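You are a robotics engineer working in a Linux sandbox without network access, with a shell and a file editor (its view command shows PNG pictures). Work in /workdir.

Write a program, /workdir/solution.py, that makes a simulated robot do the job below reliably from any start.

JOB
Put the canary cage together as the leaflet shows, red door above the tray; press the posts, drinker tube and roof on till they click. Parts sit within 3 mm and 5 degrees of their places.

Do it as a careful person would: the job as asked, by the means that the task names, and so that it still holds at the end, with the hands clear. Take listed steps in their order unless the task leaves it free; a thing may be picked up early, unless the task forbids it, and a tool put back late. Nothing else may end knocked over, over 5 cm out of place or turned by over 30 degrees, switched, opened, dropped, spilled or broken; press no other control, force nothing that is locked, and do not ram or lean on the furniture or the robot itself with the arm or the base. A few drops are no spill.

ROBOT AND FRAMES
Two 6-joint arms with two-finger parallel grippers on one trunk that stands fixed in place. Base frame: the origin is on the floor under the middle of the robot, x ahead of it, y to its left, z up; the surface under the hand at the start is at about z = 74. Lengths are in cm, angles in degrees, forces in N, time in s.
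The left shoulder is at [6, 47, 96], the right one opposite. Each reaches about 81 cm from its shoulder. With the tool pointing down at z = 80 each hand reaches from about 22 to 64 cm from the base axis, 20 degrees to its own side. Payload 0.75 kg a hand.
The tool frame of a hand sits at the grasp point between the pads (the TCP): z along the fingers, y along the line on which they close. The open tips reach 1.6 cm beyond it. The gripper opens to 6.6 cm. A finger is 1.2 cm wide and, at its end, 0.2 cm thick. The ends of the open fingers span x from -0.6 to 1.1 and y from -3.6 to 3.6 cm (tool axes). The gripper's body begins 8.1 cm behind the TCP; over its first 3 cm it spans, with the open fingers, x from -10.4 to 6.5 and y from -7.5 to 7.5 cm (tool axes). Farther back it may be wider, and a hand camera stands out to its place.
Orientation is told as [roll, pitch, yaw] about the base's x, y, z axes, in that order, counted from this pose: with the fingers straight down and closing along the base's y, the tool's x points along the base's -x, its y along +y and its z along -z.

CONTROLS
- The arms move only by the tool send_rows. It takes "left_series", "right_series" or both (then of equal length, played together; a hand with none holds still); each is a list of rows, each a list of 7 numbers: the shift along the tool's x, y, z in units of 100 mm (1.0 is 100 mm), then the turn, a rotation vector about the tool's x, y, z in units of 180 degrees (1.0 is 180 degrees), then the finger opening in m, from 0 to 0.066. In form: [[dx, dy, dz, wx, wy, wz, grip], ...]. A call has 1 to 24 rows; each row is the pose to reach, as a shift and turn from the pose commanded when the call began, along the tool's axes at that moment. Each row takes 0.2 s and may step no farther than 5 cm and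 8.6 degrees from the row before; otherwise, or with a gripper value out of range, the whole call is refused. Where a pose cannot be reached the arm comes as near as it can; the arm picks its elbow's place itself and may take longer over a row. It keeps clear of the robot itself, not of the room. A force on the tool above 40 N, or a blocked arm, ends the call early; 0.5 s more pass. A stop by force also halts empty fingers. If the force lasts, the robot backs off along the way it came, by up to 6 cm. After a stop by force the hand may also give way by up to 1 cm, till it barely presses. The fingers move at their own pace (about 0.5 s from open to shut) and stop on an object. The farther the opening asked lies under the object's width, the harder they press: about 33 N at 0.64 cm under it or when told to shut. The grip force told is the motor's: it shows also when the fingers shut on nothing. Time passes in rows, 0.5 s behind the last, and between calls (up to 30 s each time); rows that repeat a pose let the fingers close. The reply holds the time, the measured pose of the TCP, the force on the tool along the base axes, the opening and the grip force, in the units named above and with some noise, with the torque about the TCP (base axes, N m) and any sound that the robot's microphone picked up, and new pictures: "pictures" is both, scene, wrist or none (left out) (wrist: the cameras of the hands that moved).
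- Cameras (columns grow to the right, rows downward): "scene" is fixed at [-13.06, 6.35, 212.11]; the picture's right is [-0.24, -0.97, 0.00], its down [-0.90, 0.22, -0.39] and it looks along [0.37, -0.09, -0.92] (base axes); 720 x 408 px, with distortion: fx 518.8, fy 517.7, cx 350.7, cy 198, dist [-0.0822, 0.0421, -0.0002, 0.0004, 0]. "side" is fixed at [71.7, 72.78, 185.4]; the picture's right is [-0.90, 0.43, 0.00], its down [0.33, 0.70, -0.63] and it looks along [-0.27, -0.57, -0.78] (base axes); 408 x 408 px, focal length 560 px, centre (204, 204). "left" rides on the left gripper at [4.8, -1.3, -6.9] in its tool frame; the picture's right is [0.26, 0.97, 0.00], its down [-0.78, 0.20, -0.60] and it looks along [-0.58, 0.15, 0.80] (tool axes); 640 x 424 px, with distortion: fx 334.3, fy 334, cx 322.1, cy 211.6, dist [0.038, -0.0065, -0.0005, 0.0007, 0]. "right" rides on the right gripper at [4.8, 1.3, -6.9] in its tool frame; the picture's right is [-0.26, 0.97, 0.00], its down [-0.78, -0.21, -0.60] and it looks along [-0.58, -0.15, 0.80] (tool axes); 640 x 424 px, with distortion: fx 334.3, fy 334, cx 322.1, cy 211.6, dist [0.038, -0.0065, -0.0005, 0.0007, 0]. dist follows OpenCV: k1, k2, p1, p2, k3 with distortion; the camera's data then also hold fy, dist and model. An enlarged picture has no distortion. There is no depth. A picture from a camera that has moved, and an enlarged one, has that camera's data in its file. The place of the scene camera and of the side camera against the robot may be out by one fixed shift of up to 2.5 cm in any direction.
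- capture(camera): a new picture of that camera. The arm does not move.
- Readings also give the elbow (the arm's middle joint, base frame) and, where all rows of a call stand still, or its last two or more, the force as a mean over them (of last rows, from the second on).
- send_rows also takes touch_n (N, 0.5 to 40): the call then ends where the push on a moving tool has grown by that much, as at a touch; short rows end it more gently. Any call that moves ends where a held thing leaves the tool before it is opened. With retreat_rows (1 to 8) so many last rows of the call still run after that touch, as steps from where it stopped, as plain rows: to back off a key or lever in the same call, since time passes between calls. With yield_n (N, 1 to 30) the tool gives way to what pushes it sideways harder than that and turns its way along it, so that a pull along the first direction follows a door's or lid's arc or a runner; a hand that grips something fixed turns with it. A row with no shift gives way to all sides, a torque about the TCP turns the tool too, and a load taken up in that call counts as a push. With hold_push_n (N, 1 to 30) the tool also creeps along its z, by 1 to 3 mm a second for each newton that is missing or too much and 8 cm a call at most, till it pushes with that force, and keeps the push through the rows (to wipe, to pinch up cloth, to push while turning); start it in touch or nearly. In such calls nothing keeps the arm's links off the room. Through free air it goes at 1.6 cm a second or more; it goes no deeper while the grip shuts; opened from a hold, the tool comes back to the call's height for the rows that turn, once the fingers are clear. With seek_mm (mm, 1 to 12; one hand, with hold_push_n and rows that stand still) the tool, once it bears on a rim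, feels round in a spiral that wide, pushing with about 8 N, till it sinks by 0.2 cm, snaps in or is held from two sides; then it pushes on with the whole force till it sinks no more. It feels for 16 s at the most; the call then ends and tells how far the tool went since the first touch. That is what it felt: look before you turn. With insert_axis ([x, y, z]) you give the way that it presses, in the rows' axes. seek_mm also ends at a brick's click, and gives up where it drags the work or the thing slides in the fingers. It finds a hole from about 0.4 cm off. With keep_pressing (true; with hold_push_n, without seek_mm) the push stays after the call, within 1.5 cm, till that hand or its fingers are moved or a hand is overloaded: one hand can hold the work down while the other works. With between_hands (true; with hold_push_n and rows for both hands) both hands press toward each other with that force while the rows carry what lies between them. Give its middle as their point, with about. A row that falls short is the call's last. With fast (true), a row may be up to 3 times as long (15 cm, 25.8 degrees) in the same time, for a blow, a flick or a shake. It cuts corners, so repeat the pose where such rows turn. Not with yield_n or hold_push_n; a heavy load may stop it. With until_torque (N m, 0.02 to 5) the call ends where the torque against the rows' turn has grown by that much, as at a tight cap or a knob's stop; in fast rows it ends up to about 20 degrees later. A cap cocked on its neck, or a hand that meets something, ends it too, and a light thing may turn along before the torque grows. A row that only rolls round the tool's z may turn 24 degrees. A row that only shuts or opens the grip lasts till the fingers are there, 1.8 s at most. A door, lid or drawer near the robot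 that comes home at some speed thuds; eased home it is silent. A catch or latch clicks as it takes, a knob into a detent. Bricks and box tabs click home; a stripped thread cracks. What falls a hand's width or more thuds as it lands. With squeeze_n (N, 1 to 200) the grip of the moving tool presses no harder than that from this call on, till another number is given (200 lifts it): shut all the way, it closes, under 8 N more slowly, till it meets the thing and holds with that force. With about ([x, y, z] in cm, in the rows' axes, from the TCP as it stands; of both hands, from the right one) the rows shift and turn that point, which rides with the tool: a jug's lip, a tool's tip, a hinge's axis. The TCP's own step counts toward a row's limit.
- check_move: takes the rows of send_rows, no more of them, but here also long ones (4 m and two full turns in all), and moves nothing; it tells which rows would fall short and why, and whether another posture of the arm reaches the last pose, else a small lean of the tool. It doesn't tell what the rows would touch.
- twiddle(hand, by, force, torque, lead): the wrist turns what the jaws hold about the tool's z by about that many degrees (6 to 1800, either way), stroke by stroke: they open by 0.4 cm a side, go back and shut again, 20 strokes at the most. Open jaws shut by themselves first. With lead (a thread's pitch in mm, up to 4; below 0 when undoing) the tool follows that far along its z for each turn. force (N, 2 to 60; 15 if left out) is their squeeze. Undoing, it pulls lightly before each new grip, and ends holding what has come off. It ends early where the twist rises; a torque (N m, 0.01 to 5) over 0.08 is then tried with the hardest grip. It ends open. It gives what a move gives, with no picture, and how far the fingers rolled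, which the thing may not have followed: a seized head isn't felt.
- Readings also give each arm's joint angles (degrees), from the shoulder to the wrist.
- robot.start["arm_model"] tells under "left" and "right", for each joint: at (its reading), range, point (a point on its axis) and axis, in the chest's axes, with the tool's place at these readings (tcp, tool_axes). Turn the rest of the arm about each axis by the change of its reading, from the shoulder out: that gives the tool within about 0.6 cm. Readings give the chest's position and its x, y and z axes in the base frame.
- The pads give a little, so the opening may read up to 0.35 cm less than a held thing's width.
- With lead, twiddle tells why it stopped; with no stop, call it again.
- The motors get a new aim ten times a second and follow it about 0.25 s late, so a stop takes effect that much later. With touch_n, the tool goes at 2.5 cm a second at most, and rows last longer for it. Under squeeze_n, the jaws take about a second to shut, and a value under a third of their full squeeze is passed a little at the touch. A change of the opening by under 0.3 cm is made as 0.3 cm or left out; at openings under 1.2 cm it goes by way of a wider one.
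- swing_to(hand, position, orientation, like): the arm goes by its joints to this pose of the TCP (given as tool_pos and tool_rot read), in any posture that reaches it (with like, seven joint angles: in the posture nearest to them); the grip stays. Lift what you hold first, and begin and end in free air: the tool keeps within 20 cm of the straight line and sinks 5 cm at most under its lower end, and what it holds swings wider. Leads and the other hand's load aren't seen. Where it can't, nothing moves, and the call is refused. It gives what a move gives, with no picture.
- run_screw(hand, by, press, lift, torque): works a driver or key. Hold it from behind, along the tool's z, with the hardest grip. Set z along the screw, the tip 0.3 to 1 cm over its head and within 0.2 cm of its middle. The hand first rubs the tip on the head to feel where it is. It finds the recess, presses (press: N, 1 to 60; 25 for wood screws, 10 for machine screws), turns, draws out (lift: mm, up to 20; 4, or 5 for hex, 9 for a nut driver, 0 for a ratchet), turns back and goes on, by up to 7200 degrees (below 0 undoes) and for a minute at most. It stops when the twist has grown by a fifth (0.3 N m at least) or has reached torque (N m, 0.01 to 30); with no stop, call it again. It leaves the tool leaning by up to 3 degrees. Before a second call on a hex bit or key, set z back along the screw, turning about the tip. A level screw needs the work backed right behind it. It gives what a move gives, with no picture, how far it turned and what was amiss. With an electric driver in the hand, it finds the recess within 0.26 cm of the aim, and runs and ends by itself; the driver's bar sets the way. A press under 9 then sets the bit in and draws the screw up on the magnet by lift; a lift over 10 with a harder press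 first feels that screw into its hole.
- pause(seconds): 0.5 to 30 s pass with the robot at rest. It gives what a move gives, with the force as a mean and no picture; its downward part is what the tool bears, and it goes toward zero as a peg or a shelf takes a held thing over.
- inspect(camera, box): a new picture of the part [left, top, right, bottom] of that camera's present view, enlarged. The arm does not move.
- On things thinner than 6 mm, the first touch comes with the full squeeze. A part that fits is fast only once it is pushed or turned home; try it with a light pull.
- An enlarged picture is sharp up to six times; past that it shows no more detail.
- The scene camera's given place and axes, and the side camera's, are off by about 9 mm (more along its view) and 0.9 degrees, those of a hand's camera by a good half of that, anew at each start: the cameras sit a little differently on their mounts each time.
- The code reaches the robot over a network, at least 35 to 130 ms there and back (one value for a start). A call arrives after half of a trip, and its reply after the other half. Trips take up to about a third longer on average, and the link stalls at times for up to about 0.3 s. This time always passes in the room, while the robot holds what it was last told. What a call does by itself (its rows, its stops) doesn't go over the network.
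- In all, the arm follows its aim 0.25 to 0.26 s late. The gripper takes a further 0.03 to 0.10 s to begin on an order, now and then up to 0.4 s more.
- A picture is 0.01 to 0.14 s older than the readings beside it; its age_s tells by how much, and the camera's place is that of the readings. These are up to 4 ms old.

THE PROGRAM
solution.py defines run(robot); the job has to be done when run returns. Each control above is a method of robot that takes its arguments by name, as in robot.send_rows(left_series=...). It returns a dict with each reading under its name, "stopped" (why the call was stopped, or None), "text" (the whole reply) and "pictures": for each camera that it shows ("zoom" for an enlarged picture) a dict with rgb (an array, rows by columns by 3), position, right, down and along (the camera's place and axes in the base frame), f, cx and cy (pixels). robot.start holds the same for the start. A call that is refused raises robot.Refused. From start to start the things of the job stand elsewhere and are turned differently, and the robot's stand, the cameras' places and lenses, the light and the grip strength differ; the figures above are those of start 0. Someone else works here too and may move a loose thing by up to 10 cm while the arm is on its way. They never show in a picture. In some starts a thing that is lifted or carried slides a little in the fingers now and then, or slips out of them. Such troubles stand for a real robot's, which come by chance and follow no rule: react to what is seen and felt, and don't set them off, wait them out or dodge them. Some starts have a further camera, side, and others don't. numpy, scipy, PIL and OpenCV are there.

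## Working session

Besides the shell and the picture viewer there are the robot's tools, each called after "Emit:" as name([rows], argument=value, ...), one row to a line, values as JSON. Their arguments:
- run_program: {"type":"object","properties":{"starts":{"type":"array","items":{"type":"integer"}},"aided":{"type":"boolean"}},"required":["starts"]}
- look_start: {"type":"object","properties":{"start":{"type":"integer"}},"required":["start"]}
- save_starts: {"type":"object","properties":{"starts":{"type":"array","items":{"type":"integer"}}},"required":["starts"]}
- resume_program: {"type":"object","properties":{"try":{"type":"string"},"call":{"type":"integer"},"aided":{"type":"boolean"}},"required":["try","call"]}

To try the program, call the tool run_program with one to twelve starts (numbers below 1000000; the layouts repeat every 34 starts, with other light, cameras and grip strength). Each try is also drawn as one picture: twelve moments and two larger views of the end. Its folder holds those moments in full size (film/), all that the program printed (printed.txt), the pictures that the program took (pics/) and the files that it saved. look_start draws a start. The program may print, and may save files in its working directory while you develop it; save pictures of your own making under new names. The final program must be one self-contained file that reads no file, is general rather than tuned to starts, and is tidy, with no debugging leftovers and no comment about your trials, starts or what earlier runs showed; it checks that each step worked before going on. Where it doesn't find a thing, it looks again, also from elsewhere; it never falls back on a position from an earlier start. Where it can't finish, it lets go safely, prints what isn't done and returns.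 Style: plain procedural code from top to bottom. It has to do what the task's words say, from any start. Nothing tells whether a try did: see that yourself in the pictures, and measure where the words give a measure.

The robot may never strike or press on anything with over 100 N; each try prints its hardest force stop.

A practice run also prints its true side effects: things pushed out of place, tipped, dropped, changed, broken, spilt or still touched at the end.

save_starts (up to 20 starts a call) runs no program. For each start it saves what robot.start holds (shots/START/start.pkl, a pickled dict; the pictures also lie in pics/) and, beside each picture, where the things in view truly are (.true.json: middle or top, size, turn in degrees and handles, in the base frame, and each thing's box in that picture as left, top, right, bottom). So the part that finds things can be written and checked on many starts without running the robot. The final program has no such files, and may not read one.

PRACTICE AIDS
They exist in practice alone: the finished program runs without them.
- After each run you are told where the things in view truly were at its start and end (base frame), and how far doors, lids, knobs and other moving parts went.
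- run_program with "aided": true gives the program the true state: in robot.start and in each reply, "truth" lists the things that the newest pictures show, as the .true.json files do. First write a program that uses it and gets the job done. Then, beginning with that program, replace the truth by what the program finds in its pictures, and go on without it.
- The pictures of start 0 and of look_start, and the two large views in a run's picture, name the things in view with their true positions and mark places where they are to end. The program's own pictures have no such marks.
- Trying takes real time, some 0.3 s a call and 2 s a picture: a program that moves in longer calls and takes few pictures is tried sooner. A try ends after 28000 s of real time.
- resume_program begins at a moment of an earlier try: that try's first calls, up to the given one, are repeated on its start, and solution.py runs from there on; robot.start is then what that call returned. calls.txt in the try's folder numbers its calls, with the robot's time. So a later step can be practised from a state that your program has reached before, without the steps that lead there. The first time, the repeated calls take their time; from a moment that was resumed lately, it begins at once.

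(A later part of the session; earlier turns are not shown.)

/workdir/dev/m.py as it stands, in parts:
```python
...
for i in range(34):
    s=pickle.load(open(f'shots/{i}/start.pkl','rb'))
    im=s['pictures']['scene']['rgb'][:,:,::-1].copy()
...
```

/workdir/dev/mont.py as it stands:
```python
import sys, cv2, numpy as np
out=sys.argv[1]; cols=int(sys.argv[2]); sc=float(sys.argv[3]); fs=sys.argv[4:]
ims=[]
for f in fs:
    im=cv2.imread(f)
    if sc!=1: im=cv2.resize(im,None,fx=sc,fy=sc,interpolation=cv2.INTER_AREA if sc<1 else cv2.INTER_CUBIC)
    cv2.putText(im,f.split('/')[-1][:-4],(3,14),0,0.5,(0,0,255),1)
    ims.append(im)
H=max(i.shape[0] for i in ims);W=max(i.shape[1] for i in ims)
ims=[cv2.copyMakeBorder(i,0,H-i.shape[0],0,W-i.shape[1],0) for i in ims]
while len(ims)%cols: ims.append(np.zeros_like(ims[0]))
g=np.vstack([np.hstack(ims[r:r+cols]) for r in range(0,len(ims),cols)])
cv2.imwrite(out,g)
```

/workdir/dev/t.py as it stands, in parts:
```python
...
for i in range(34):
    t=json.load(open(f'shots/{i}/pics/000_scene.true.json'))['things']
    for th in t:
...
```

View /workdir/dev/o.png

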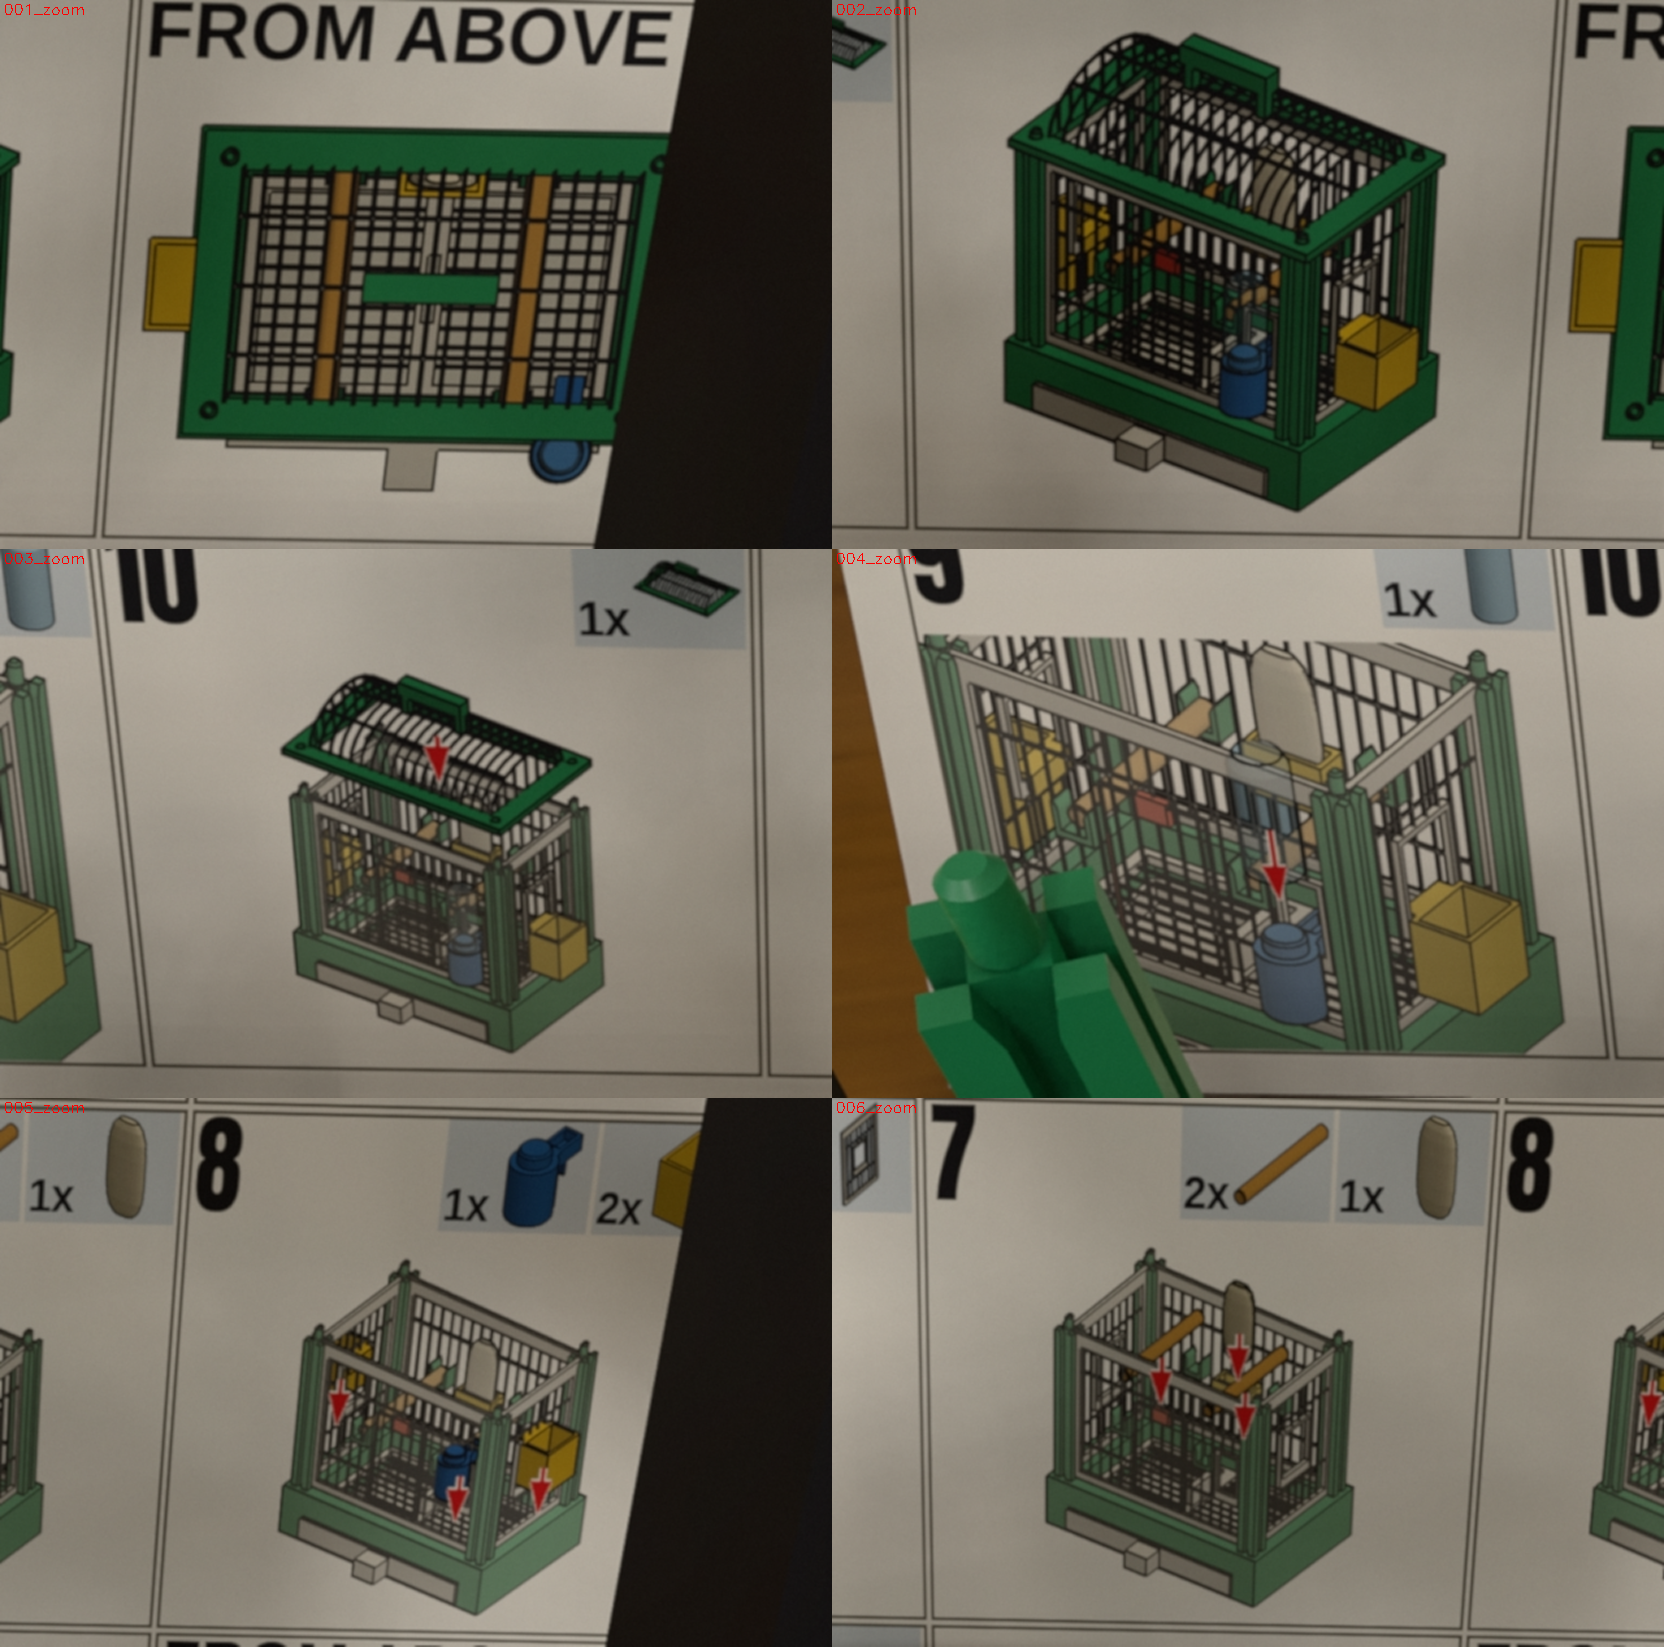

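```bash
cd /workdir; cat > dev/lib0.py <<'E'
import numpy as np, cv2, pickle, time
from scipy.spatial.transform import Rotation as Rot
DOWN=np.diag([-1.,1,-1])
def T_of(R,p):
    T=np.eye(4);T[:3,:3]=R;T[:3,3]=p;return T
def pose(p,rpy): return T_of(Rot.from_euler('xyz',rpy,degrees=True).as_matrix()@DOWN,p)
def rpy_of(T): return Rot.from_matrix(T[:3,:3]@DOWN).as_euler('xyz',degrees=True)
inv=np.linalg.inv
def cam_T(p):
    R=np.array([p['right'],p['down'],p['along']]).T
    return T_of(Rot.from_matrix(R).as_matrix(),p['position'])
class X:
    def __init__(s,robot):
        s.r=robot; s.last=dict(robot.start); s.log=[]
        s.cmd={h:s.meas(h) for h in('left','right')}
        s.grip={h:min(0.066,s.last[h+'_gripper_width']/100+0.0001) for h in('left','right')}
        s.TC={h:inv(s.meas(h))@cam_T(robot.start['pictures'][h]) for h in('left','right') if h in robot.start.get('pictures',{})}
    def meas(s,h): return pose(s.last[h+'_tool_pos'],s.last[h+'_tool_rot'])
    def note(s,r):
        for k,v in r.items():
            if k!='pictures': s.last[k]=v
        return r
    def move(s,h,T,grip=None,step=3.0,turn=7,hold=1,**kw):
        if grip is not None: s.grip[h]=grip
        D=inv(s.cmd[h])@T
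        d=D[:3,3]; w=Rot.from_matrix(D[:3,:3]).as_rotvec(degrees=True)
        n=int(max(1,np.ceil(np.linalg.norm(d)/step),np.ceil(np.linalg.norm(w)/turn)))
        if n+hold>24:
            mid=s.cmd[h]@T_of(Rot.from_rotvec(w/2,degrees=True).as_matrix(),d/2)
            s.move(h,mid,step=step,turn=turn,hold=0,**kw)
            return s.move(h,T,step=step,turn=turn,hold=hold,**kw)
        rows=[[*(d*min(k,n)/n/10),*(w*min(k,n)/n/180),s.grip[h]] for k in range(1,n+1+hold)]
        rows=[[float(v) for v in r] for r in rows]
        r=s.note(s.r.send_rows(**{h+'_series':rows},**kw))
        s.cmd[h]=T.copy()
        E=inv(T)@s.meas(h)
        print(h,'to',T[:3,3].round(2),rpy_of(T).round(1),'err',(s.meas(h)[:3,3]-T[:3,3]).round(2),(rpy_of(s.meas(h))-rpy_of(T)).round(1),'F',r[h+'_ft_force'],'w',r[h+'_gripper_width'],r['stopped'] or '')
        if r['stopped']: s.cmd[h]=s.meas(h); print(r['text'])
        return r
    def shot(s,h,box=None,tag=''):
        r=s.r.capture(camera=h) if box is None else s.r.inspect(camera=h,box=[int(b) for b in box])
        p=list(r['pictures'].values())[0]
        s.log.append(dict(tag=tag,hand=h,pic=p,read={k:v for k,v in s.last.items() if k not in('pictures','text','arm_model')},truth=r.get('truth')))
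        return p
    def save(s,name='log.pkl'): pickle.dump(dict(log=s.log,start=s.r.start),open(name,'wb'))
    def view(s,h,target,dist,rpy,px=(0,-0.3)):
        "tool pose with orientation rpy whose camera sees target at normalised picture place px"
        T=pose([0,0,0],rpy); C=T@s.TC[h]
        d=C[:3,:3]@np.array([px[0],px[1],1]); d/=np.linalg.norm(d)
        T[:3,3]=np.array(target)-dist*d-C[:3,3]
        return T
def proj(p,P):
    q=(np.atleast_2d(P)-p['position'])@np.array([p['right'],p['down'],p['along']]).T
    return np.c_[p['cx']+p['f']*q[:,0]/q[:,2],p['cy']+p['f']*q[:,1]/q[:,2]]
E
cat > solution.py <<'E'
import sys; sys.path.insert(0,'/workdir/dev')
from lib0 import *
def run(robot):
    x=X(robot)
    print(x.TC)
    x.move('left',pose([35,35,106],[0,0,0]))
    # base from several sides
    def go(h,t,d,rpy,tag,boxes,px=(0,-0.3)):
        T=x.view(h,t,d,rpy,px)
        r=x.move(h,T,hold=2)
        x.shot(h,tag=tag)
        for b in boxes: x.shot(h,b,tag)
    t0=time.time()
    full=[170,10,470,210]
    go('right',[45.5,-13,77],38,[0,0,0],'base',[full])
    print(x.log[-1]['truth'])
    go('right',[41,-13,77],32,[0,-25,0],'base',[[120,0,520,260]])
    go('right',[30,-12,76],30,[0,15,0],'foot',[[220,40,420,180]])
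    print(x.log[-1]['truth'])
    go('right',[29.3,-32.1,75],30,[0,15,0],'grille',[full])
    go('right',[40,-36,75],30,[0,0,0],'perch',[full])
    go('right',[54,-38,76],34,[0,0,0],'roof',[full])
    print(x.log[-1]['truth'])
    go('right',[41.8,-57.6,76],22,[0,0,0],'feeder',[[250,60,390,160]])
    go('right',[25,-48.7,76],22,[0,10,0],'feeder',[[250,60,390,160]])
    go('left',[34.9,25.3,75],34,[0,10,0],'tray',[full])
    go('left',[55,20,82],34,[0,-15,-17],'panels',[[100,0,540,290]])
    print(time.time()-t0)
    x.save()
E
```

```text
(no output)
```

Emit:
run_program(starts=[1], aided=true)

```text
start 1: the program ran to its end; ended at 28 s after 31 calls; force stops 0; side effects: none; picture: runs/005_start1/film.png
truly, at the start (base frame, cm): cage base middle [45.5, -13.0, 76.3], turned -94.0 degrees; dirt tray middle [34.9, 25.3, 75.0], turned -102.0 degrees; floor grille middle [29.3, -32.1, 75.1], turned -87.0 degrees; door panel middle [58.8, 19.4, 81.5], turned -107.0 degrees; clip panel middle [61.7, 18.5, 81.5], turned 73.0 degrees; end panel middle [55.4, 28.0, 81.5], turned -107.0 degrees; end panel middle [51.2, 14.2, 81.5], turned -107.0 degrees; perch middle [37.9, -34.0, 75.8], turned 0.0 degrees; perch middle [41.5, -34.0, 75.8], turned 0.0 degrees; cuttlebone middle [26.8, -54.9, 77.5], turned -144.0 degrees; seed feeder middle [25.0, -48.7, 76.0], turned -63.0 degrees; seed feeder middle [41.8, -57.6, 76.0], turned 11.0 degrees; drinker foot middle [32.1, -10.7, 76.1], turned -178.0 degrees; corner post middle [60.0, -1.4, 83.0], turned -98.0 degrees; corner post middle [59.3, -6.4, 83.0], turned -98.0 degrees; corner post middle [58.6, -11.3, 83.0], turned -98.0 degrees
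truly, at the end (base frame, cm): cage base middle [45.5, -13.0, 76.3], turned -94.0 degrees; dirt tray middle [34.9, 25.3, 75.0], turned -102.0 degrees; floor grille middle [29.3, -32.1, 75.1], turned -87.0 degrees; door panel middle [58.8, 19.4, 81.5], turned -107.0 degrees; clip panel middle [61.7, 18.5, 81.5], turned 73.0 degrees; end panel middle [55.4, 28.0, 81.5], turned -107.0 degrees; end panel middle [51.2, 14.2, 81.5], turned -107.0 degrees; perch middle [37.9, -34.0, 75.8], turned 0.0 degrees; perch middle [41.5, -34.0, 75.8], turned 0.0 degrees; cuttlebone middle [26.8, -54.9, 77.5], turned -144.0 degrees; seed feeder middle [25.0, -48.7, 76.0], turned -63.0 degrees; seed feeder middle [41.8, -57.6, 76.0], turned 11.0 degrees; drinker foot middle [32.1, -10.7, 76.1], turned -178.0 degrees; corner post middle [60.0, -1.4, 83.0], turned -98.0 degrees; corner post middle [59.3, -6.4, 83.0], turned -98.0 degrees; corner post middle [58.6, -11.3, 83.0], turned -98.0 degrees
, 'foot_top_z': [74.0, 78.6]}, {'name': 'dirt tray', 'centre': [34.9, 25.3, 75.0], 'size': [18.0, 14.8, 2.0], 'yaw': -102.0, 'tilt': 0, 'foot_top_z': [74.0, 76.0]}, {'name': 'floor grille', 'centre': [29.3, -32.1, 75.1], 'size': [17.8, 10.2, 2.2], 'yaw': -87.0, 'tilt': 0, 'foot_top_z': [74.0, 76.2]}, {'name': 'door panel', 'centre': [58.8, 19.4, 81.5], 'size': [19.0, 1.6, 13.9], 'yaw': -107.0, 'tilt': 2, 'foot_top_z': [74.6, 88.5]}, {'name': 'clip panel', 'centre': [61.7, 18.5, 81.5], 'size': [19.0, 1.9, 13.9], 'yaw': 73.0, 'tilt': 3, 'foot_top_z': [74.5, 88.5]}, {'name': 'end panel', 'centre': [55.4, 28.0, 81.5], 'size': [11.0, 0.4, 13.9], 'yaw': -107.0, 'tilt': 2, 'foot_top_z': [74.6, 88.5]}, {'name': 'end panel', 'centre': [51.2, 14.2, 81.5], 'size': [11.0, 0.4, 13.9], 'yaw': -107.0, 'tilt':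 2, 'foot_top_z': [74.6, 88.5]}, {'name': 'perch', 'centre': [37.9, -34.0, 75.8], 'size': [1.2, 11.3, 1.2], 'yaw': 0.0, 'tilt': 0, 'foot_top_z': [75.2, 76.4]}, {'name': 'perch', 'centre': [41.5, -34.0, 75.8], 'size': [1.2, 11.3, 1.2], 'yaw': 0.0, 'tilt': 0, 'foot_top_z': [75.2, 76.4]}, {'name': 'cuttlebone', 'centre': [26.8, -54.9, 77.5], 'size': [3.2, 1.0, 7.0], 'yaw': -144.0, 'tilt': 0, 'foot_top_z': [74.0, 81.0]}, {'name': 'seed feeder', 'centre': [25.0, -48.7, 76.0], 'size': [4.4, 4.0, 4.0], 'yaw': -63.0, 'tilt': 0, 'foot_top_z': [74.0, 78.0]}, {'name': 'seed feeder', 'centre': [41.8, -57.6, 76.0], 'size': [4.4, 4.0, 4.0], 'yaw': 11.0, 'tilt': 0, 'foot_top_z': [74.0, 78.0]}, {'name': 'drinker foot', 'centre': [32.1, -10.7, 76.1], 'size': [3.0, 5.3, 4.2], 'yaw': -178.0, 'tilt': 0, 'foot_top_z': [74.0, 78.2]}, {'name': 'corner post', 'centre': [60.0, -1.4, 83.0], 'size': [1.8, 1.8, 16.9], 'yaw': -98.0, 'tilt': 0, 'foot_top_z': [74.6, 91.5]}, {'name': 'corner post', 'centre': [59.3, -6.4, 83.0], 'size': [1.8, 1.8, 16.9], 'yaw': -98.0, 'tilt': 0, 'foot_top_z': [74.6, 91.5]}, {'name': 'corner post', 'centre': [58.6, -11.3, 83.0], 'size': [1.8, 1.8, 16.9], 'yaw': -98.0, 'tilt': 0, 'foot_top_z': [74.6, 91.5]}]
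right to [ 39.24 -57.02  89.72] [0. 0. 0.] err [0.26 0.29 0.16] [ 0.8 -0.4  0. ] F [1.2, 0.8, 1.8] w 6.61 
right to [ 24.86 -48.12  89.95] [ 0. 10.  0.] err [0.38 0.08 0.01] [ 0.7 -0.3  0.3] F [5.0, -1.7, -0.6] w 6.61 
left to [ 32.87  23.42 100.71] [ 0. 10.  0.] err [-0.16  0.27 -0.02] [-0.3  0.  -0. ] F [-4.3, 3.2, -1.8] w 6.61 
left to [ 42.3   21.92 104.44] [ -0. -15. -17.] err [-0.42  0.04 -0.07] [-0.5  0.2  0.3] F [-5.3, 2.7, -2.0] w 6.61 
33.78660488128662
```

```bash
cd /workdir; grep -v "^\[{" runs/005_start1/printed.txt; ls runs/005_start1/pics | grep png; python3 dev/mont.py dev/o.png 3 0.85 runs/005_start1/pics/0{01,03,05,07,09,11,13,17,19}_*t.png
```

```text
{'left': array([[ 2.54761967e-01, -7.75020466e-01, -5.78307546e-01,
         4.80099887e+00],
       [ 9.67002959e-01,  2.03396226e-01,  1.53412036e-01,
        -1.13091913e+00],
       [-1.27189535e-03, -5.98308660e-01,  8.01264706e-01,
        -6.97664187e+00],
       [ 0.00000000e+00,  0.00000000e+00,  0.00000000e+00,
         1.00000000e+00]]), 'right': array([[-2.56412099e-01, -7.74414568e-01, -5.78389931e-01,
         4.72953834e+00],
       [ 9.66565933e-01, -2.06532967e-01, -1.51968519e-01,
         1.31515147e+00],
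       [-1.76995349e-03, -5.98018570e-01,  8.01480291e-01,
        -6.95315351e+00],
       [ 0.00000000e+00,  0.00000000e+00,  0.00000000e+00,
         1.00000000e+00]])}
left to [ 35.  35. 106.] [0. 0. 0.] err [ 0.07 -0.09 -0.21] [-0.5  0.2  0.1] F [4.6, -2.7, 2.0] w 6.61 
right to [ 37.63 -11.04 105.75] [0. 0. 0.] err [-0.06 -0.09 -0.04] [-0.3  0.1 -0.1] F [-5.5, -7.6, -4.4] w 6.61 
right to [ 25.91 -11.56  95.46] [  0. -25.   0.] err [ 0.19  0.18 -0.34] [-1.   0.   0.7] F [1.5, 6.4, -0.3] w 6.61 
right to [ 30.46 -10.73  97.86] [ 0. 15.  0.] err [-0.15 -0.17 -0.07] [-0.5 -0.2  0. ] F [-5.0, -4.9, -2.4] w 6.61 
right to [ 29.76 -30.83  96.86] [ 0. 15.  0.] err [ 0.05  0.15 -0.19] [0.1 0.3 0.1] F [4.5, 3.5, 0.2] w 6.61 
right to [ 34.79 -34.73  96.23] [0. 0. 0.] err [-0.07  0.15 -0.21] [0.5 0.4 0.1] F [5.0, 3.6, 0.4] w 6.61 
right to [ 47.46 -36.38 100.99] [0. 0. 0.] err [-0.14  0.15 -0.26] [0.6 0.5 0.1] F [-6.9, -1.0, -2.6] w 6.61 
right to [ 39.24 -57.02  89.72] [0. 0. 0.] err [0.26 0.29 0.16] [ 0.8 -0.4  0. ] F [1.2, 0.8, 1.8] w 6.61 
right to [ 24.86 -48.12  89.95] [ 0. 10.  0.] err [0.38 0.08 0.01] [ 0.7 -0.3  0.3] F [5.0, -1.7, -0.6] w 6.61 
left to [ 32.87  23.42 100.71] [ 0. 10.  0.] err [-0.16  0.27 -0.02] [-0.3  0.  -0. ] F [-4.3, 3.2, -1.8] w 6.61 
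left to [ 42.3   21.92 104.44] [ -0. -15. -17.] err [-0.42  0.04 -0.07] [-0.5  0.2  0.3] F [-5.3, 2.7, -2.0] w 6.61 
33.78660488128662
000_left.png
000_right.png
000_scene.png
000_side.png
004_right.png
005_zoom.png
007_right.png
008_zoom.png
010_right.png
012_zoom.png
014_right.png
015_zoom.png
017_right.png
018_zoom.png
021_right.png
022_zoom.png
024_right.png
025_zoom.png
028_right.png
029_zoom.png
031_left.png
032_zoom.png
034_left.png
035_zoom.png[ WARN:0@0.011] global loadsave.cpp:275 findDecoder imread_('runs/005_start1/pics/001_*t.png'): can't open/read file: check file path/integrity
Traceback (most recent call last):
  File "/workdir/dev/mont.py", line 6, in <module>
    if sc!=1: im=cv2.resize(im,None,fx=sc,fy=sc,interpolation=cv2.INTER_AREA if sc<1 else cv2.INTER_CUBIC)
                 ~~~~~~~~~~^^^^^^^^^^^^^^^^^^^^^^^^^^^^^^^^^^^^^^^^^^^^^^^^^^^^^^^^^^^^^^^^^^^^^^^^^^^^^^^
cv2.error: OpenCV(4.12.0) /io/opencv/modules/imgproc/src/resize.cpp:4208: error: (-215:Assertion failed) !ssize.empty() in function 'resize'
```

View /workdir/dev/o.png

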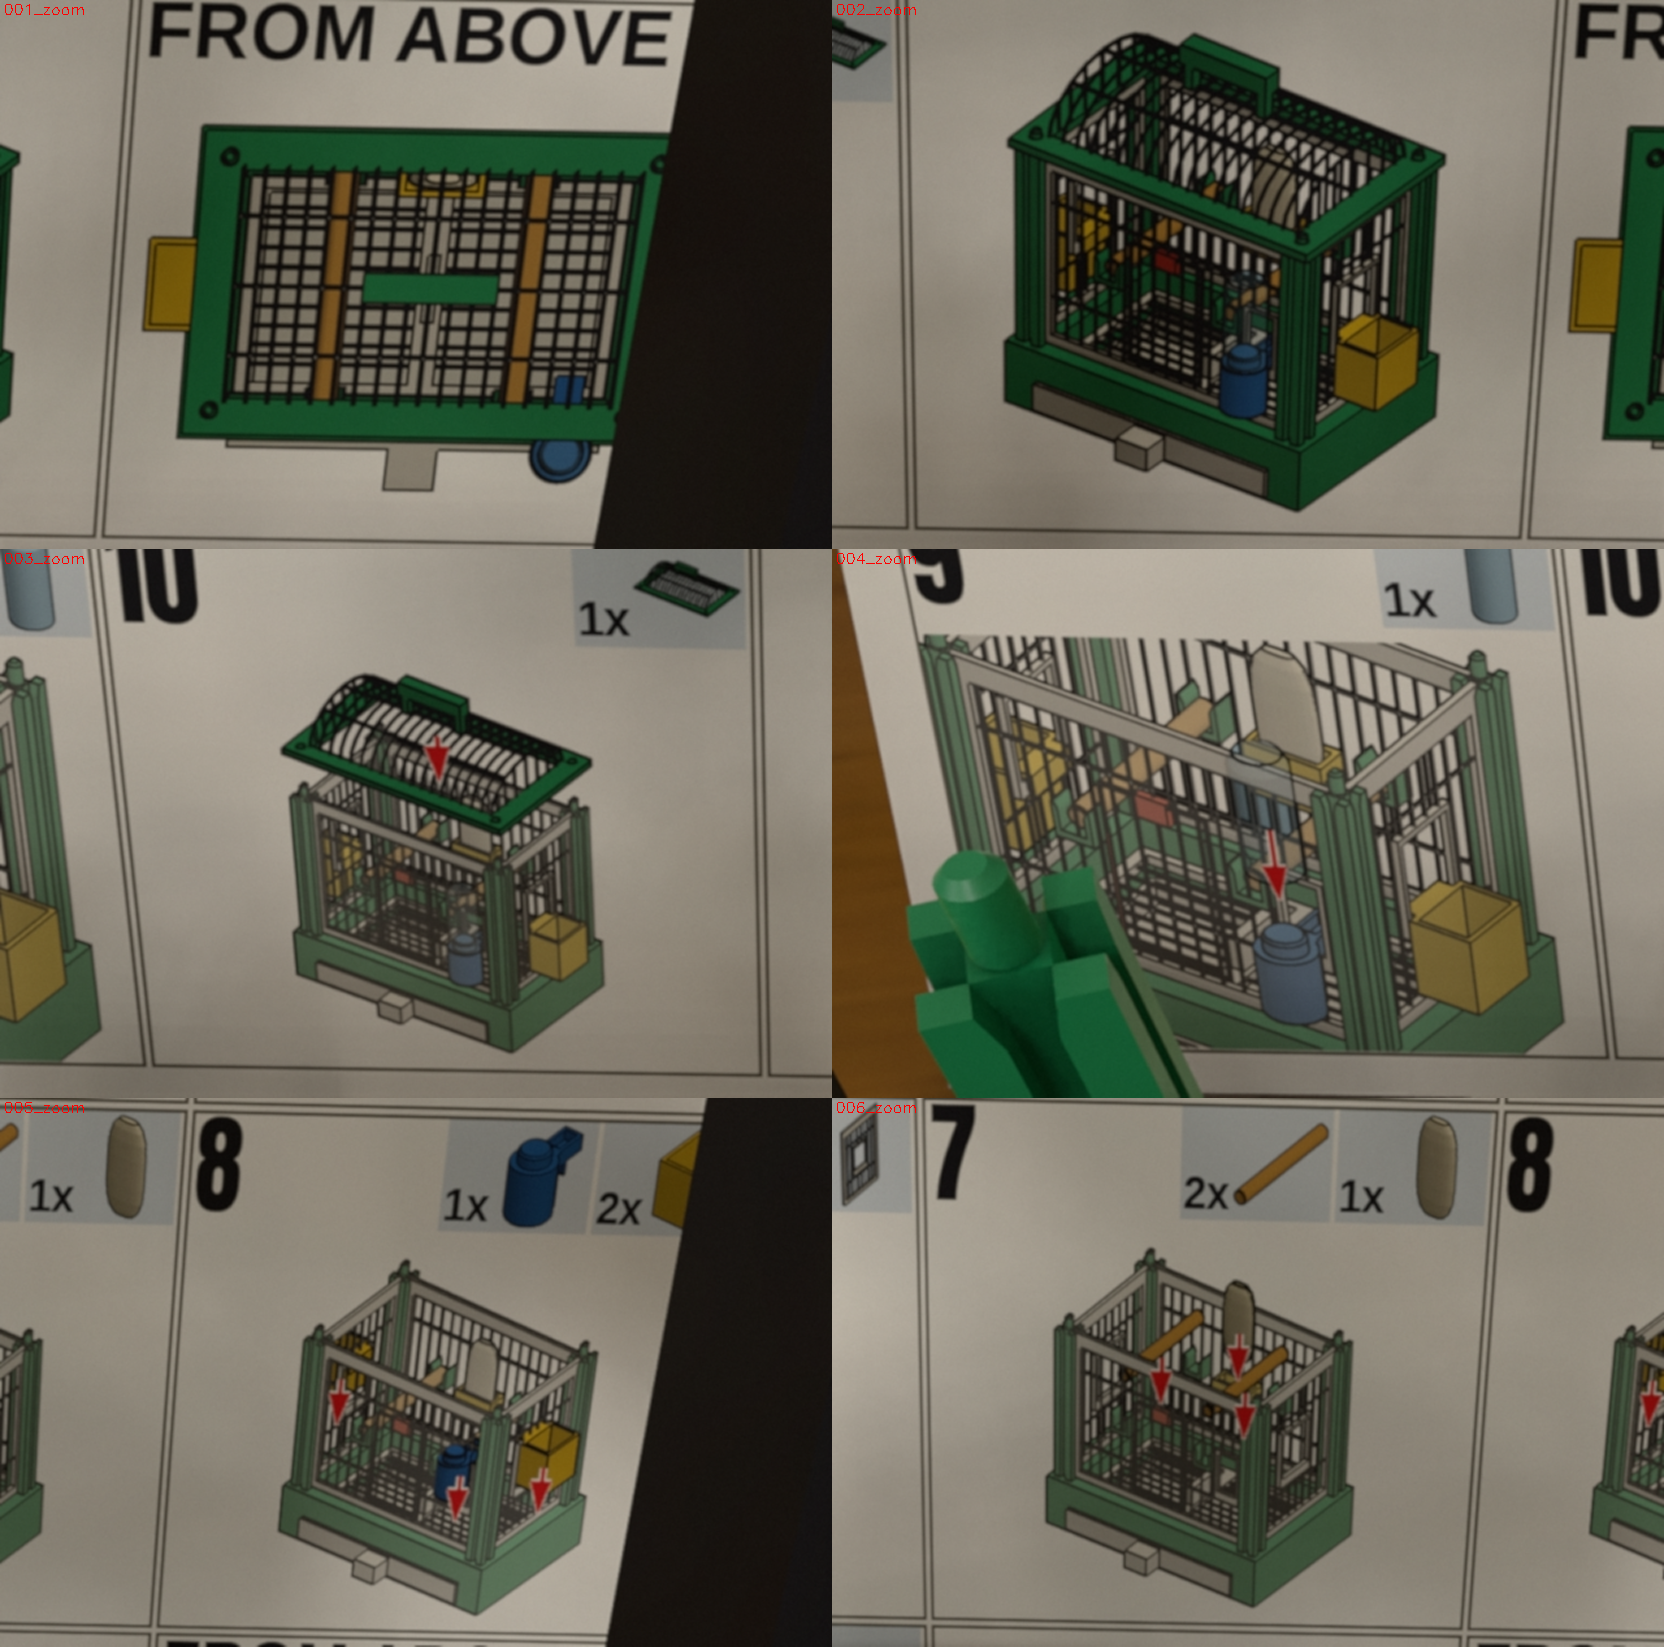

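```bash
cd /workdir; python3 dev/mont.py dev/o.png 3 0.9 runs/005_start1/pics/0*[1-9]_zoom.png
```

```text
(no output)
```

View /workdir/dev/o.png

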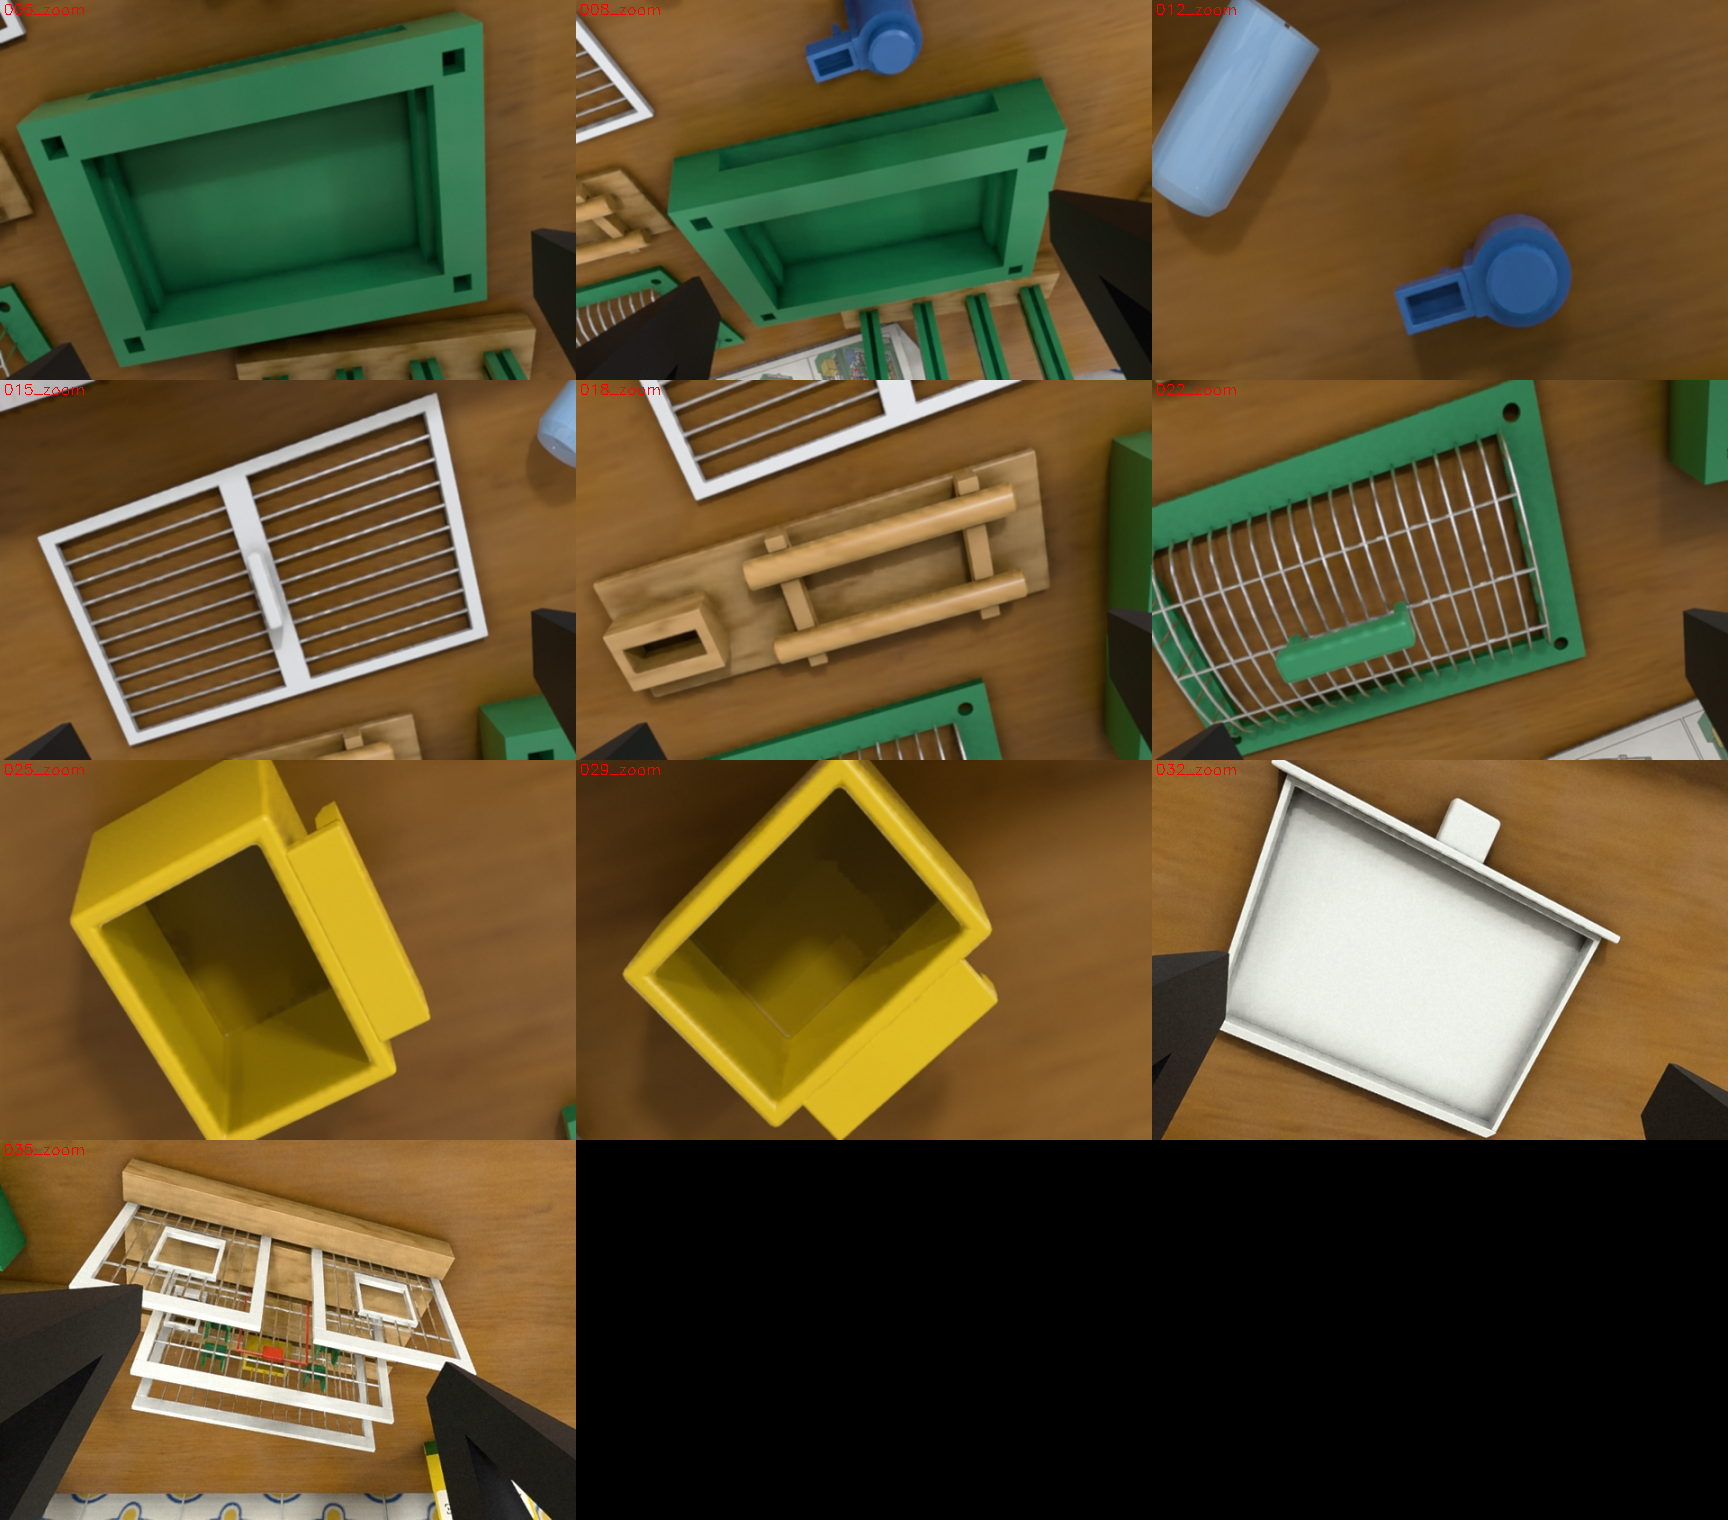

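```bash
cd /workdir; cat > dev/ortho.py <<'E'
import pickle, numpy as np, cv2, json, sys
sys.path.insert(0,'dev')
from lib0 import *
def projd(p,P):
    q=(P-p['position'])@np.array([p['right'],p['down'],p['along']]).T
    x=q[...,0]/q[...,2];y=q[...,1]/q[...,2]
    if 'dist' in p:
        k1,k2,p1,p2,k3=p['dist'];r=x*x+y*y;g=1+k1*r+k2*r*r
        x,y=x*g+2*p1*x*y+p2*(r+2*x*x),y*g+p1*(r+2*y*y)+2*p2*x*y
    return p['cx']+p['f']*x,p['cy']+p.get('fy',p['f'])*y
ims=[]
S=3.6
for i in range(34):
    s=pickle.load(open(f'shots/{i}/start.pkl','rb'))
    p=s['pictures']['scene']
    X_,Y_=np.meshgrid(np.arange(80,12,-1/S),np.arange(55,-78,-1/S),indexing='ij')
    u,v=projd(p,np.dstack([X_,Y_,X_*0+75.5]))
    im=cv2.remap(p['rgb'][:,:,::-1].copy(),u.astype('f4'),v.astype('f4'),cv2.INTER_CUBIC)
    t=json.load(open(f'shots/{i}/pics/000_scene.true.json'))['things']
    for th in t:
        a=np.radians(th['yaw']);c=np.array(th['centre'][:2]);ex=np.array([np.cos(a),np.sin(a)]);ey=np.array([-ex[1],ex[0]])
        P=np.array([c+ex*sx*th['size'][0]/2+ey*sy*th['size'][1]/2 for sx,sy in[(-1,-1),(1,-1),(1,1),(-1,1)]])
        q=np.c_[(55-P[:,1])*S,(80-P[:,0])*S].round().astype(int)
        cv2.polylines(im,[q],True,(255,0,255),1)
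        if th['name'] in('cage base','dirt tray'): cv2.line(im,tuple(q[0].tolist()),tuple(q[1].tolist()),(0,0,255),3)
    cv2.putText(im,str(i),(5,20),0,0.7,(0,0,255),2)
    ims.append(im)
    for h in ('left','right'):
        TC=inv(pose(s[h+'_tool_pos'],s[h+'_tool_rot']))@cam_T(s['pictures'][h])
        if i<8: print(i,h,TC[:3,3].round(2),Rot.from_matrix(TC[:3,:3]).as_euler('xyz',degrees=True).round(2),s['pictures'][h]['cx'],s['pictures'][h]['dist'])
ims+=[ims[0]*0]*2
for k in range(2):
    cv2.imwrite(f'dev/ortho{k}.png',np.vstack([np.hstack(ims[k*18+r*3:k*18+r*3+3]) for r in range(6)]))
E
python3 dev/ortho.py
```

```text
0 left [ 4.72 -1.38 -7.01] [-3.658e+01 -5.000e-02  7.521e+01] 322.1 [ 0.038  -0.0065 -0.0005  0.0007  0.    ]
0 right [ 4.79  1.22 -6.95] [-3.6610e+01 -4.0000e-02  1.0482e+02] 322.1 [ 0.038  -0.0065 -0.0005  0.0007  0.    ]
1 left [ 4.8  -1.13 -6.98] [-3.675e+01  7.000e-02  7.524e+01] 322.1 [ 0.038  -0.0065 -0.0005  0.0007  0.    ]
1 right [ 4.73  1.32 -6.95] [-3.6730e+01  1.0000e-01  1.0486e+02] 322.1 [ 0.038  -0.0065 -0.0005  0.0007  0.    ]
2 left [ 4.81 -1.33 -6.97] [-3.668e+01 -4.000e-02  7.522e+01] 322.1 [ 0.038  -0.0065 -0.0005  0.0007  0.    ]
2 right [ 4.82  1.23 -6.94] [-3.6640e+01 -6.0000e-02  1.0489e+02] 322.1 [ 0.038  -0.0065 -0.0005  0.0007  0.    ]
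3 left [ 4.77 -1.37 -6.99] [-3.670e+01 -5.000e-02  7.521e+01] 322.1 [ 0.038  -0.0065 -0.0005  0.0007  0.    ]
3 right [ 4.83  1.24 -6.94] [-3.668e+01  1.000e-02  1.049e+02] 322.1 [ 0.038  -0.0065 -0.0005  0.0007  0.    ]
4 left [ 4.85 -1.15 -6.99] [-3.666e+01 -2.000e-02  7.514e+01] 322.1 [ 0.038  -0.0065 -0.0005  0.0007  0.    ]
4 right [ 4.76  1.32 -6.89] [-3.6740e+01  2.0000e-02  1.0477e+02] 322.1 [ 0.038  -0.0065 -0.0005  0.0007  0.    ]
5 left [ 4.7  -1.19 -6.97] [-3.660e+01 -4.000e-02  7.535e+01] 322.1 [ 0.038  -0.0065 -0.0005  0.0007  0.    ]
5 right [ 4.74  1.19 -6.97] [-3.6670e+01 -5.0000e-02  1.0497e+02] 322.1 [ 0.038  -0.0065 -0.0005  0.0007  0.    ]
6 left [ 4.83 -1.16 -6.96] [-3.659e+01  6.000e-02  7.507e+01] 322.1 [ 0.038  -0.0065 -0.0005  0.0007  0.    ]
6 right [ 4.55  1.29 -6.73] [-3.6560e+01  3.0000e-02  1.0477e+02] 322.1 [ 0.038  -0.0065 -0.0005  0.0007  0.    ]
7 left [ 4.76 -1.2  -6.84] [-3.667e+01  1.000e-02  7.520e+01] 322.1 [ 0.038  -0.0065 -0.0005  0.0007  0.    ]
7 right [ 4.81  1.32 -6.98] [-3.6620e+01  6.0000e-02  1.0489e+02] 322.1 [ 0.038  -0.0065 -0.0005  0.0007  0.    ]
```

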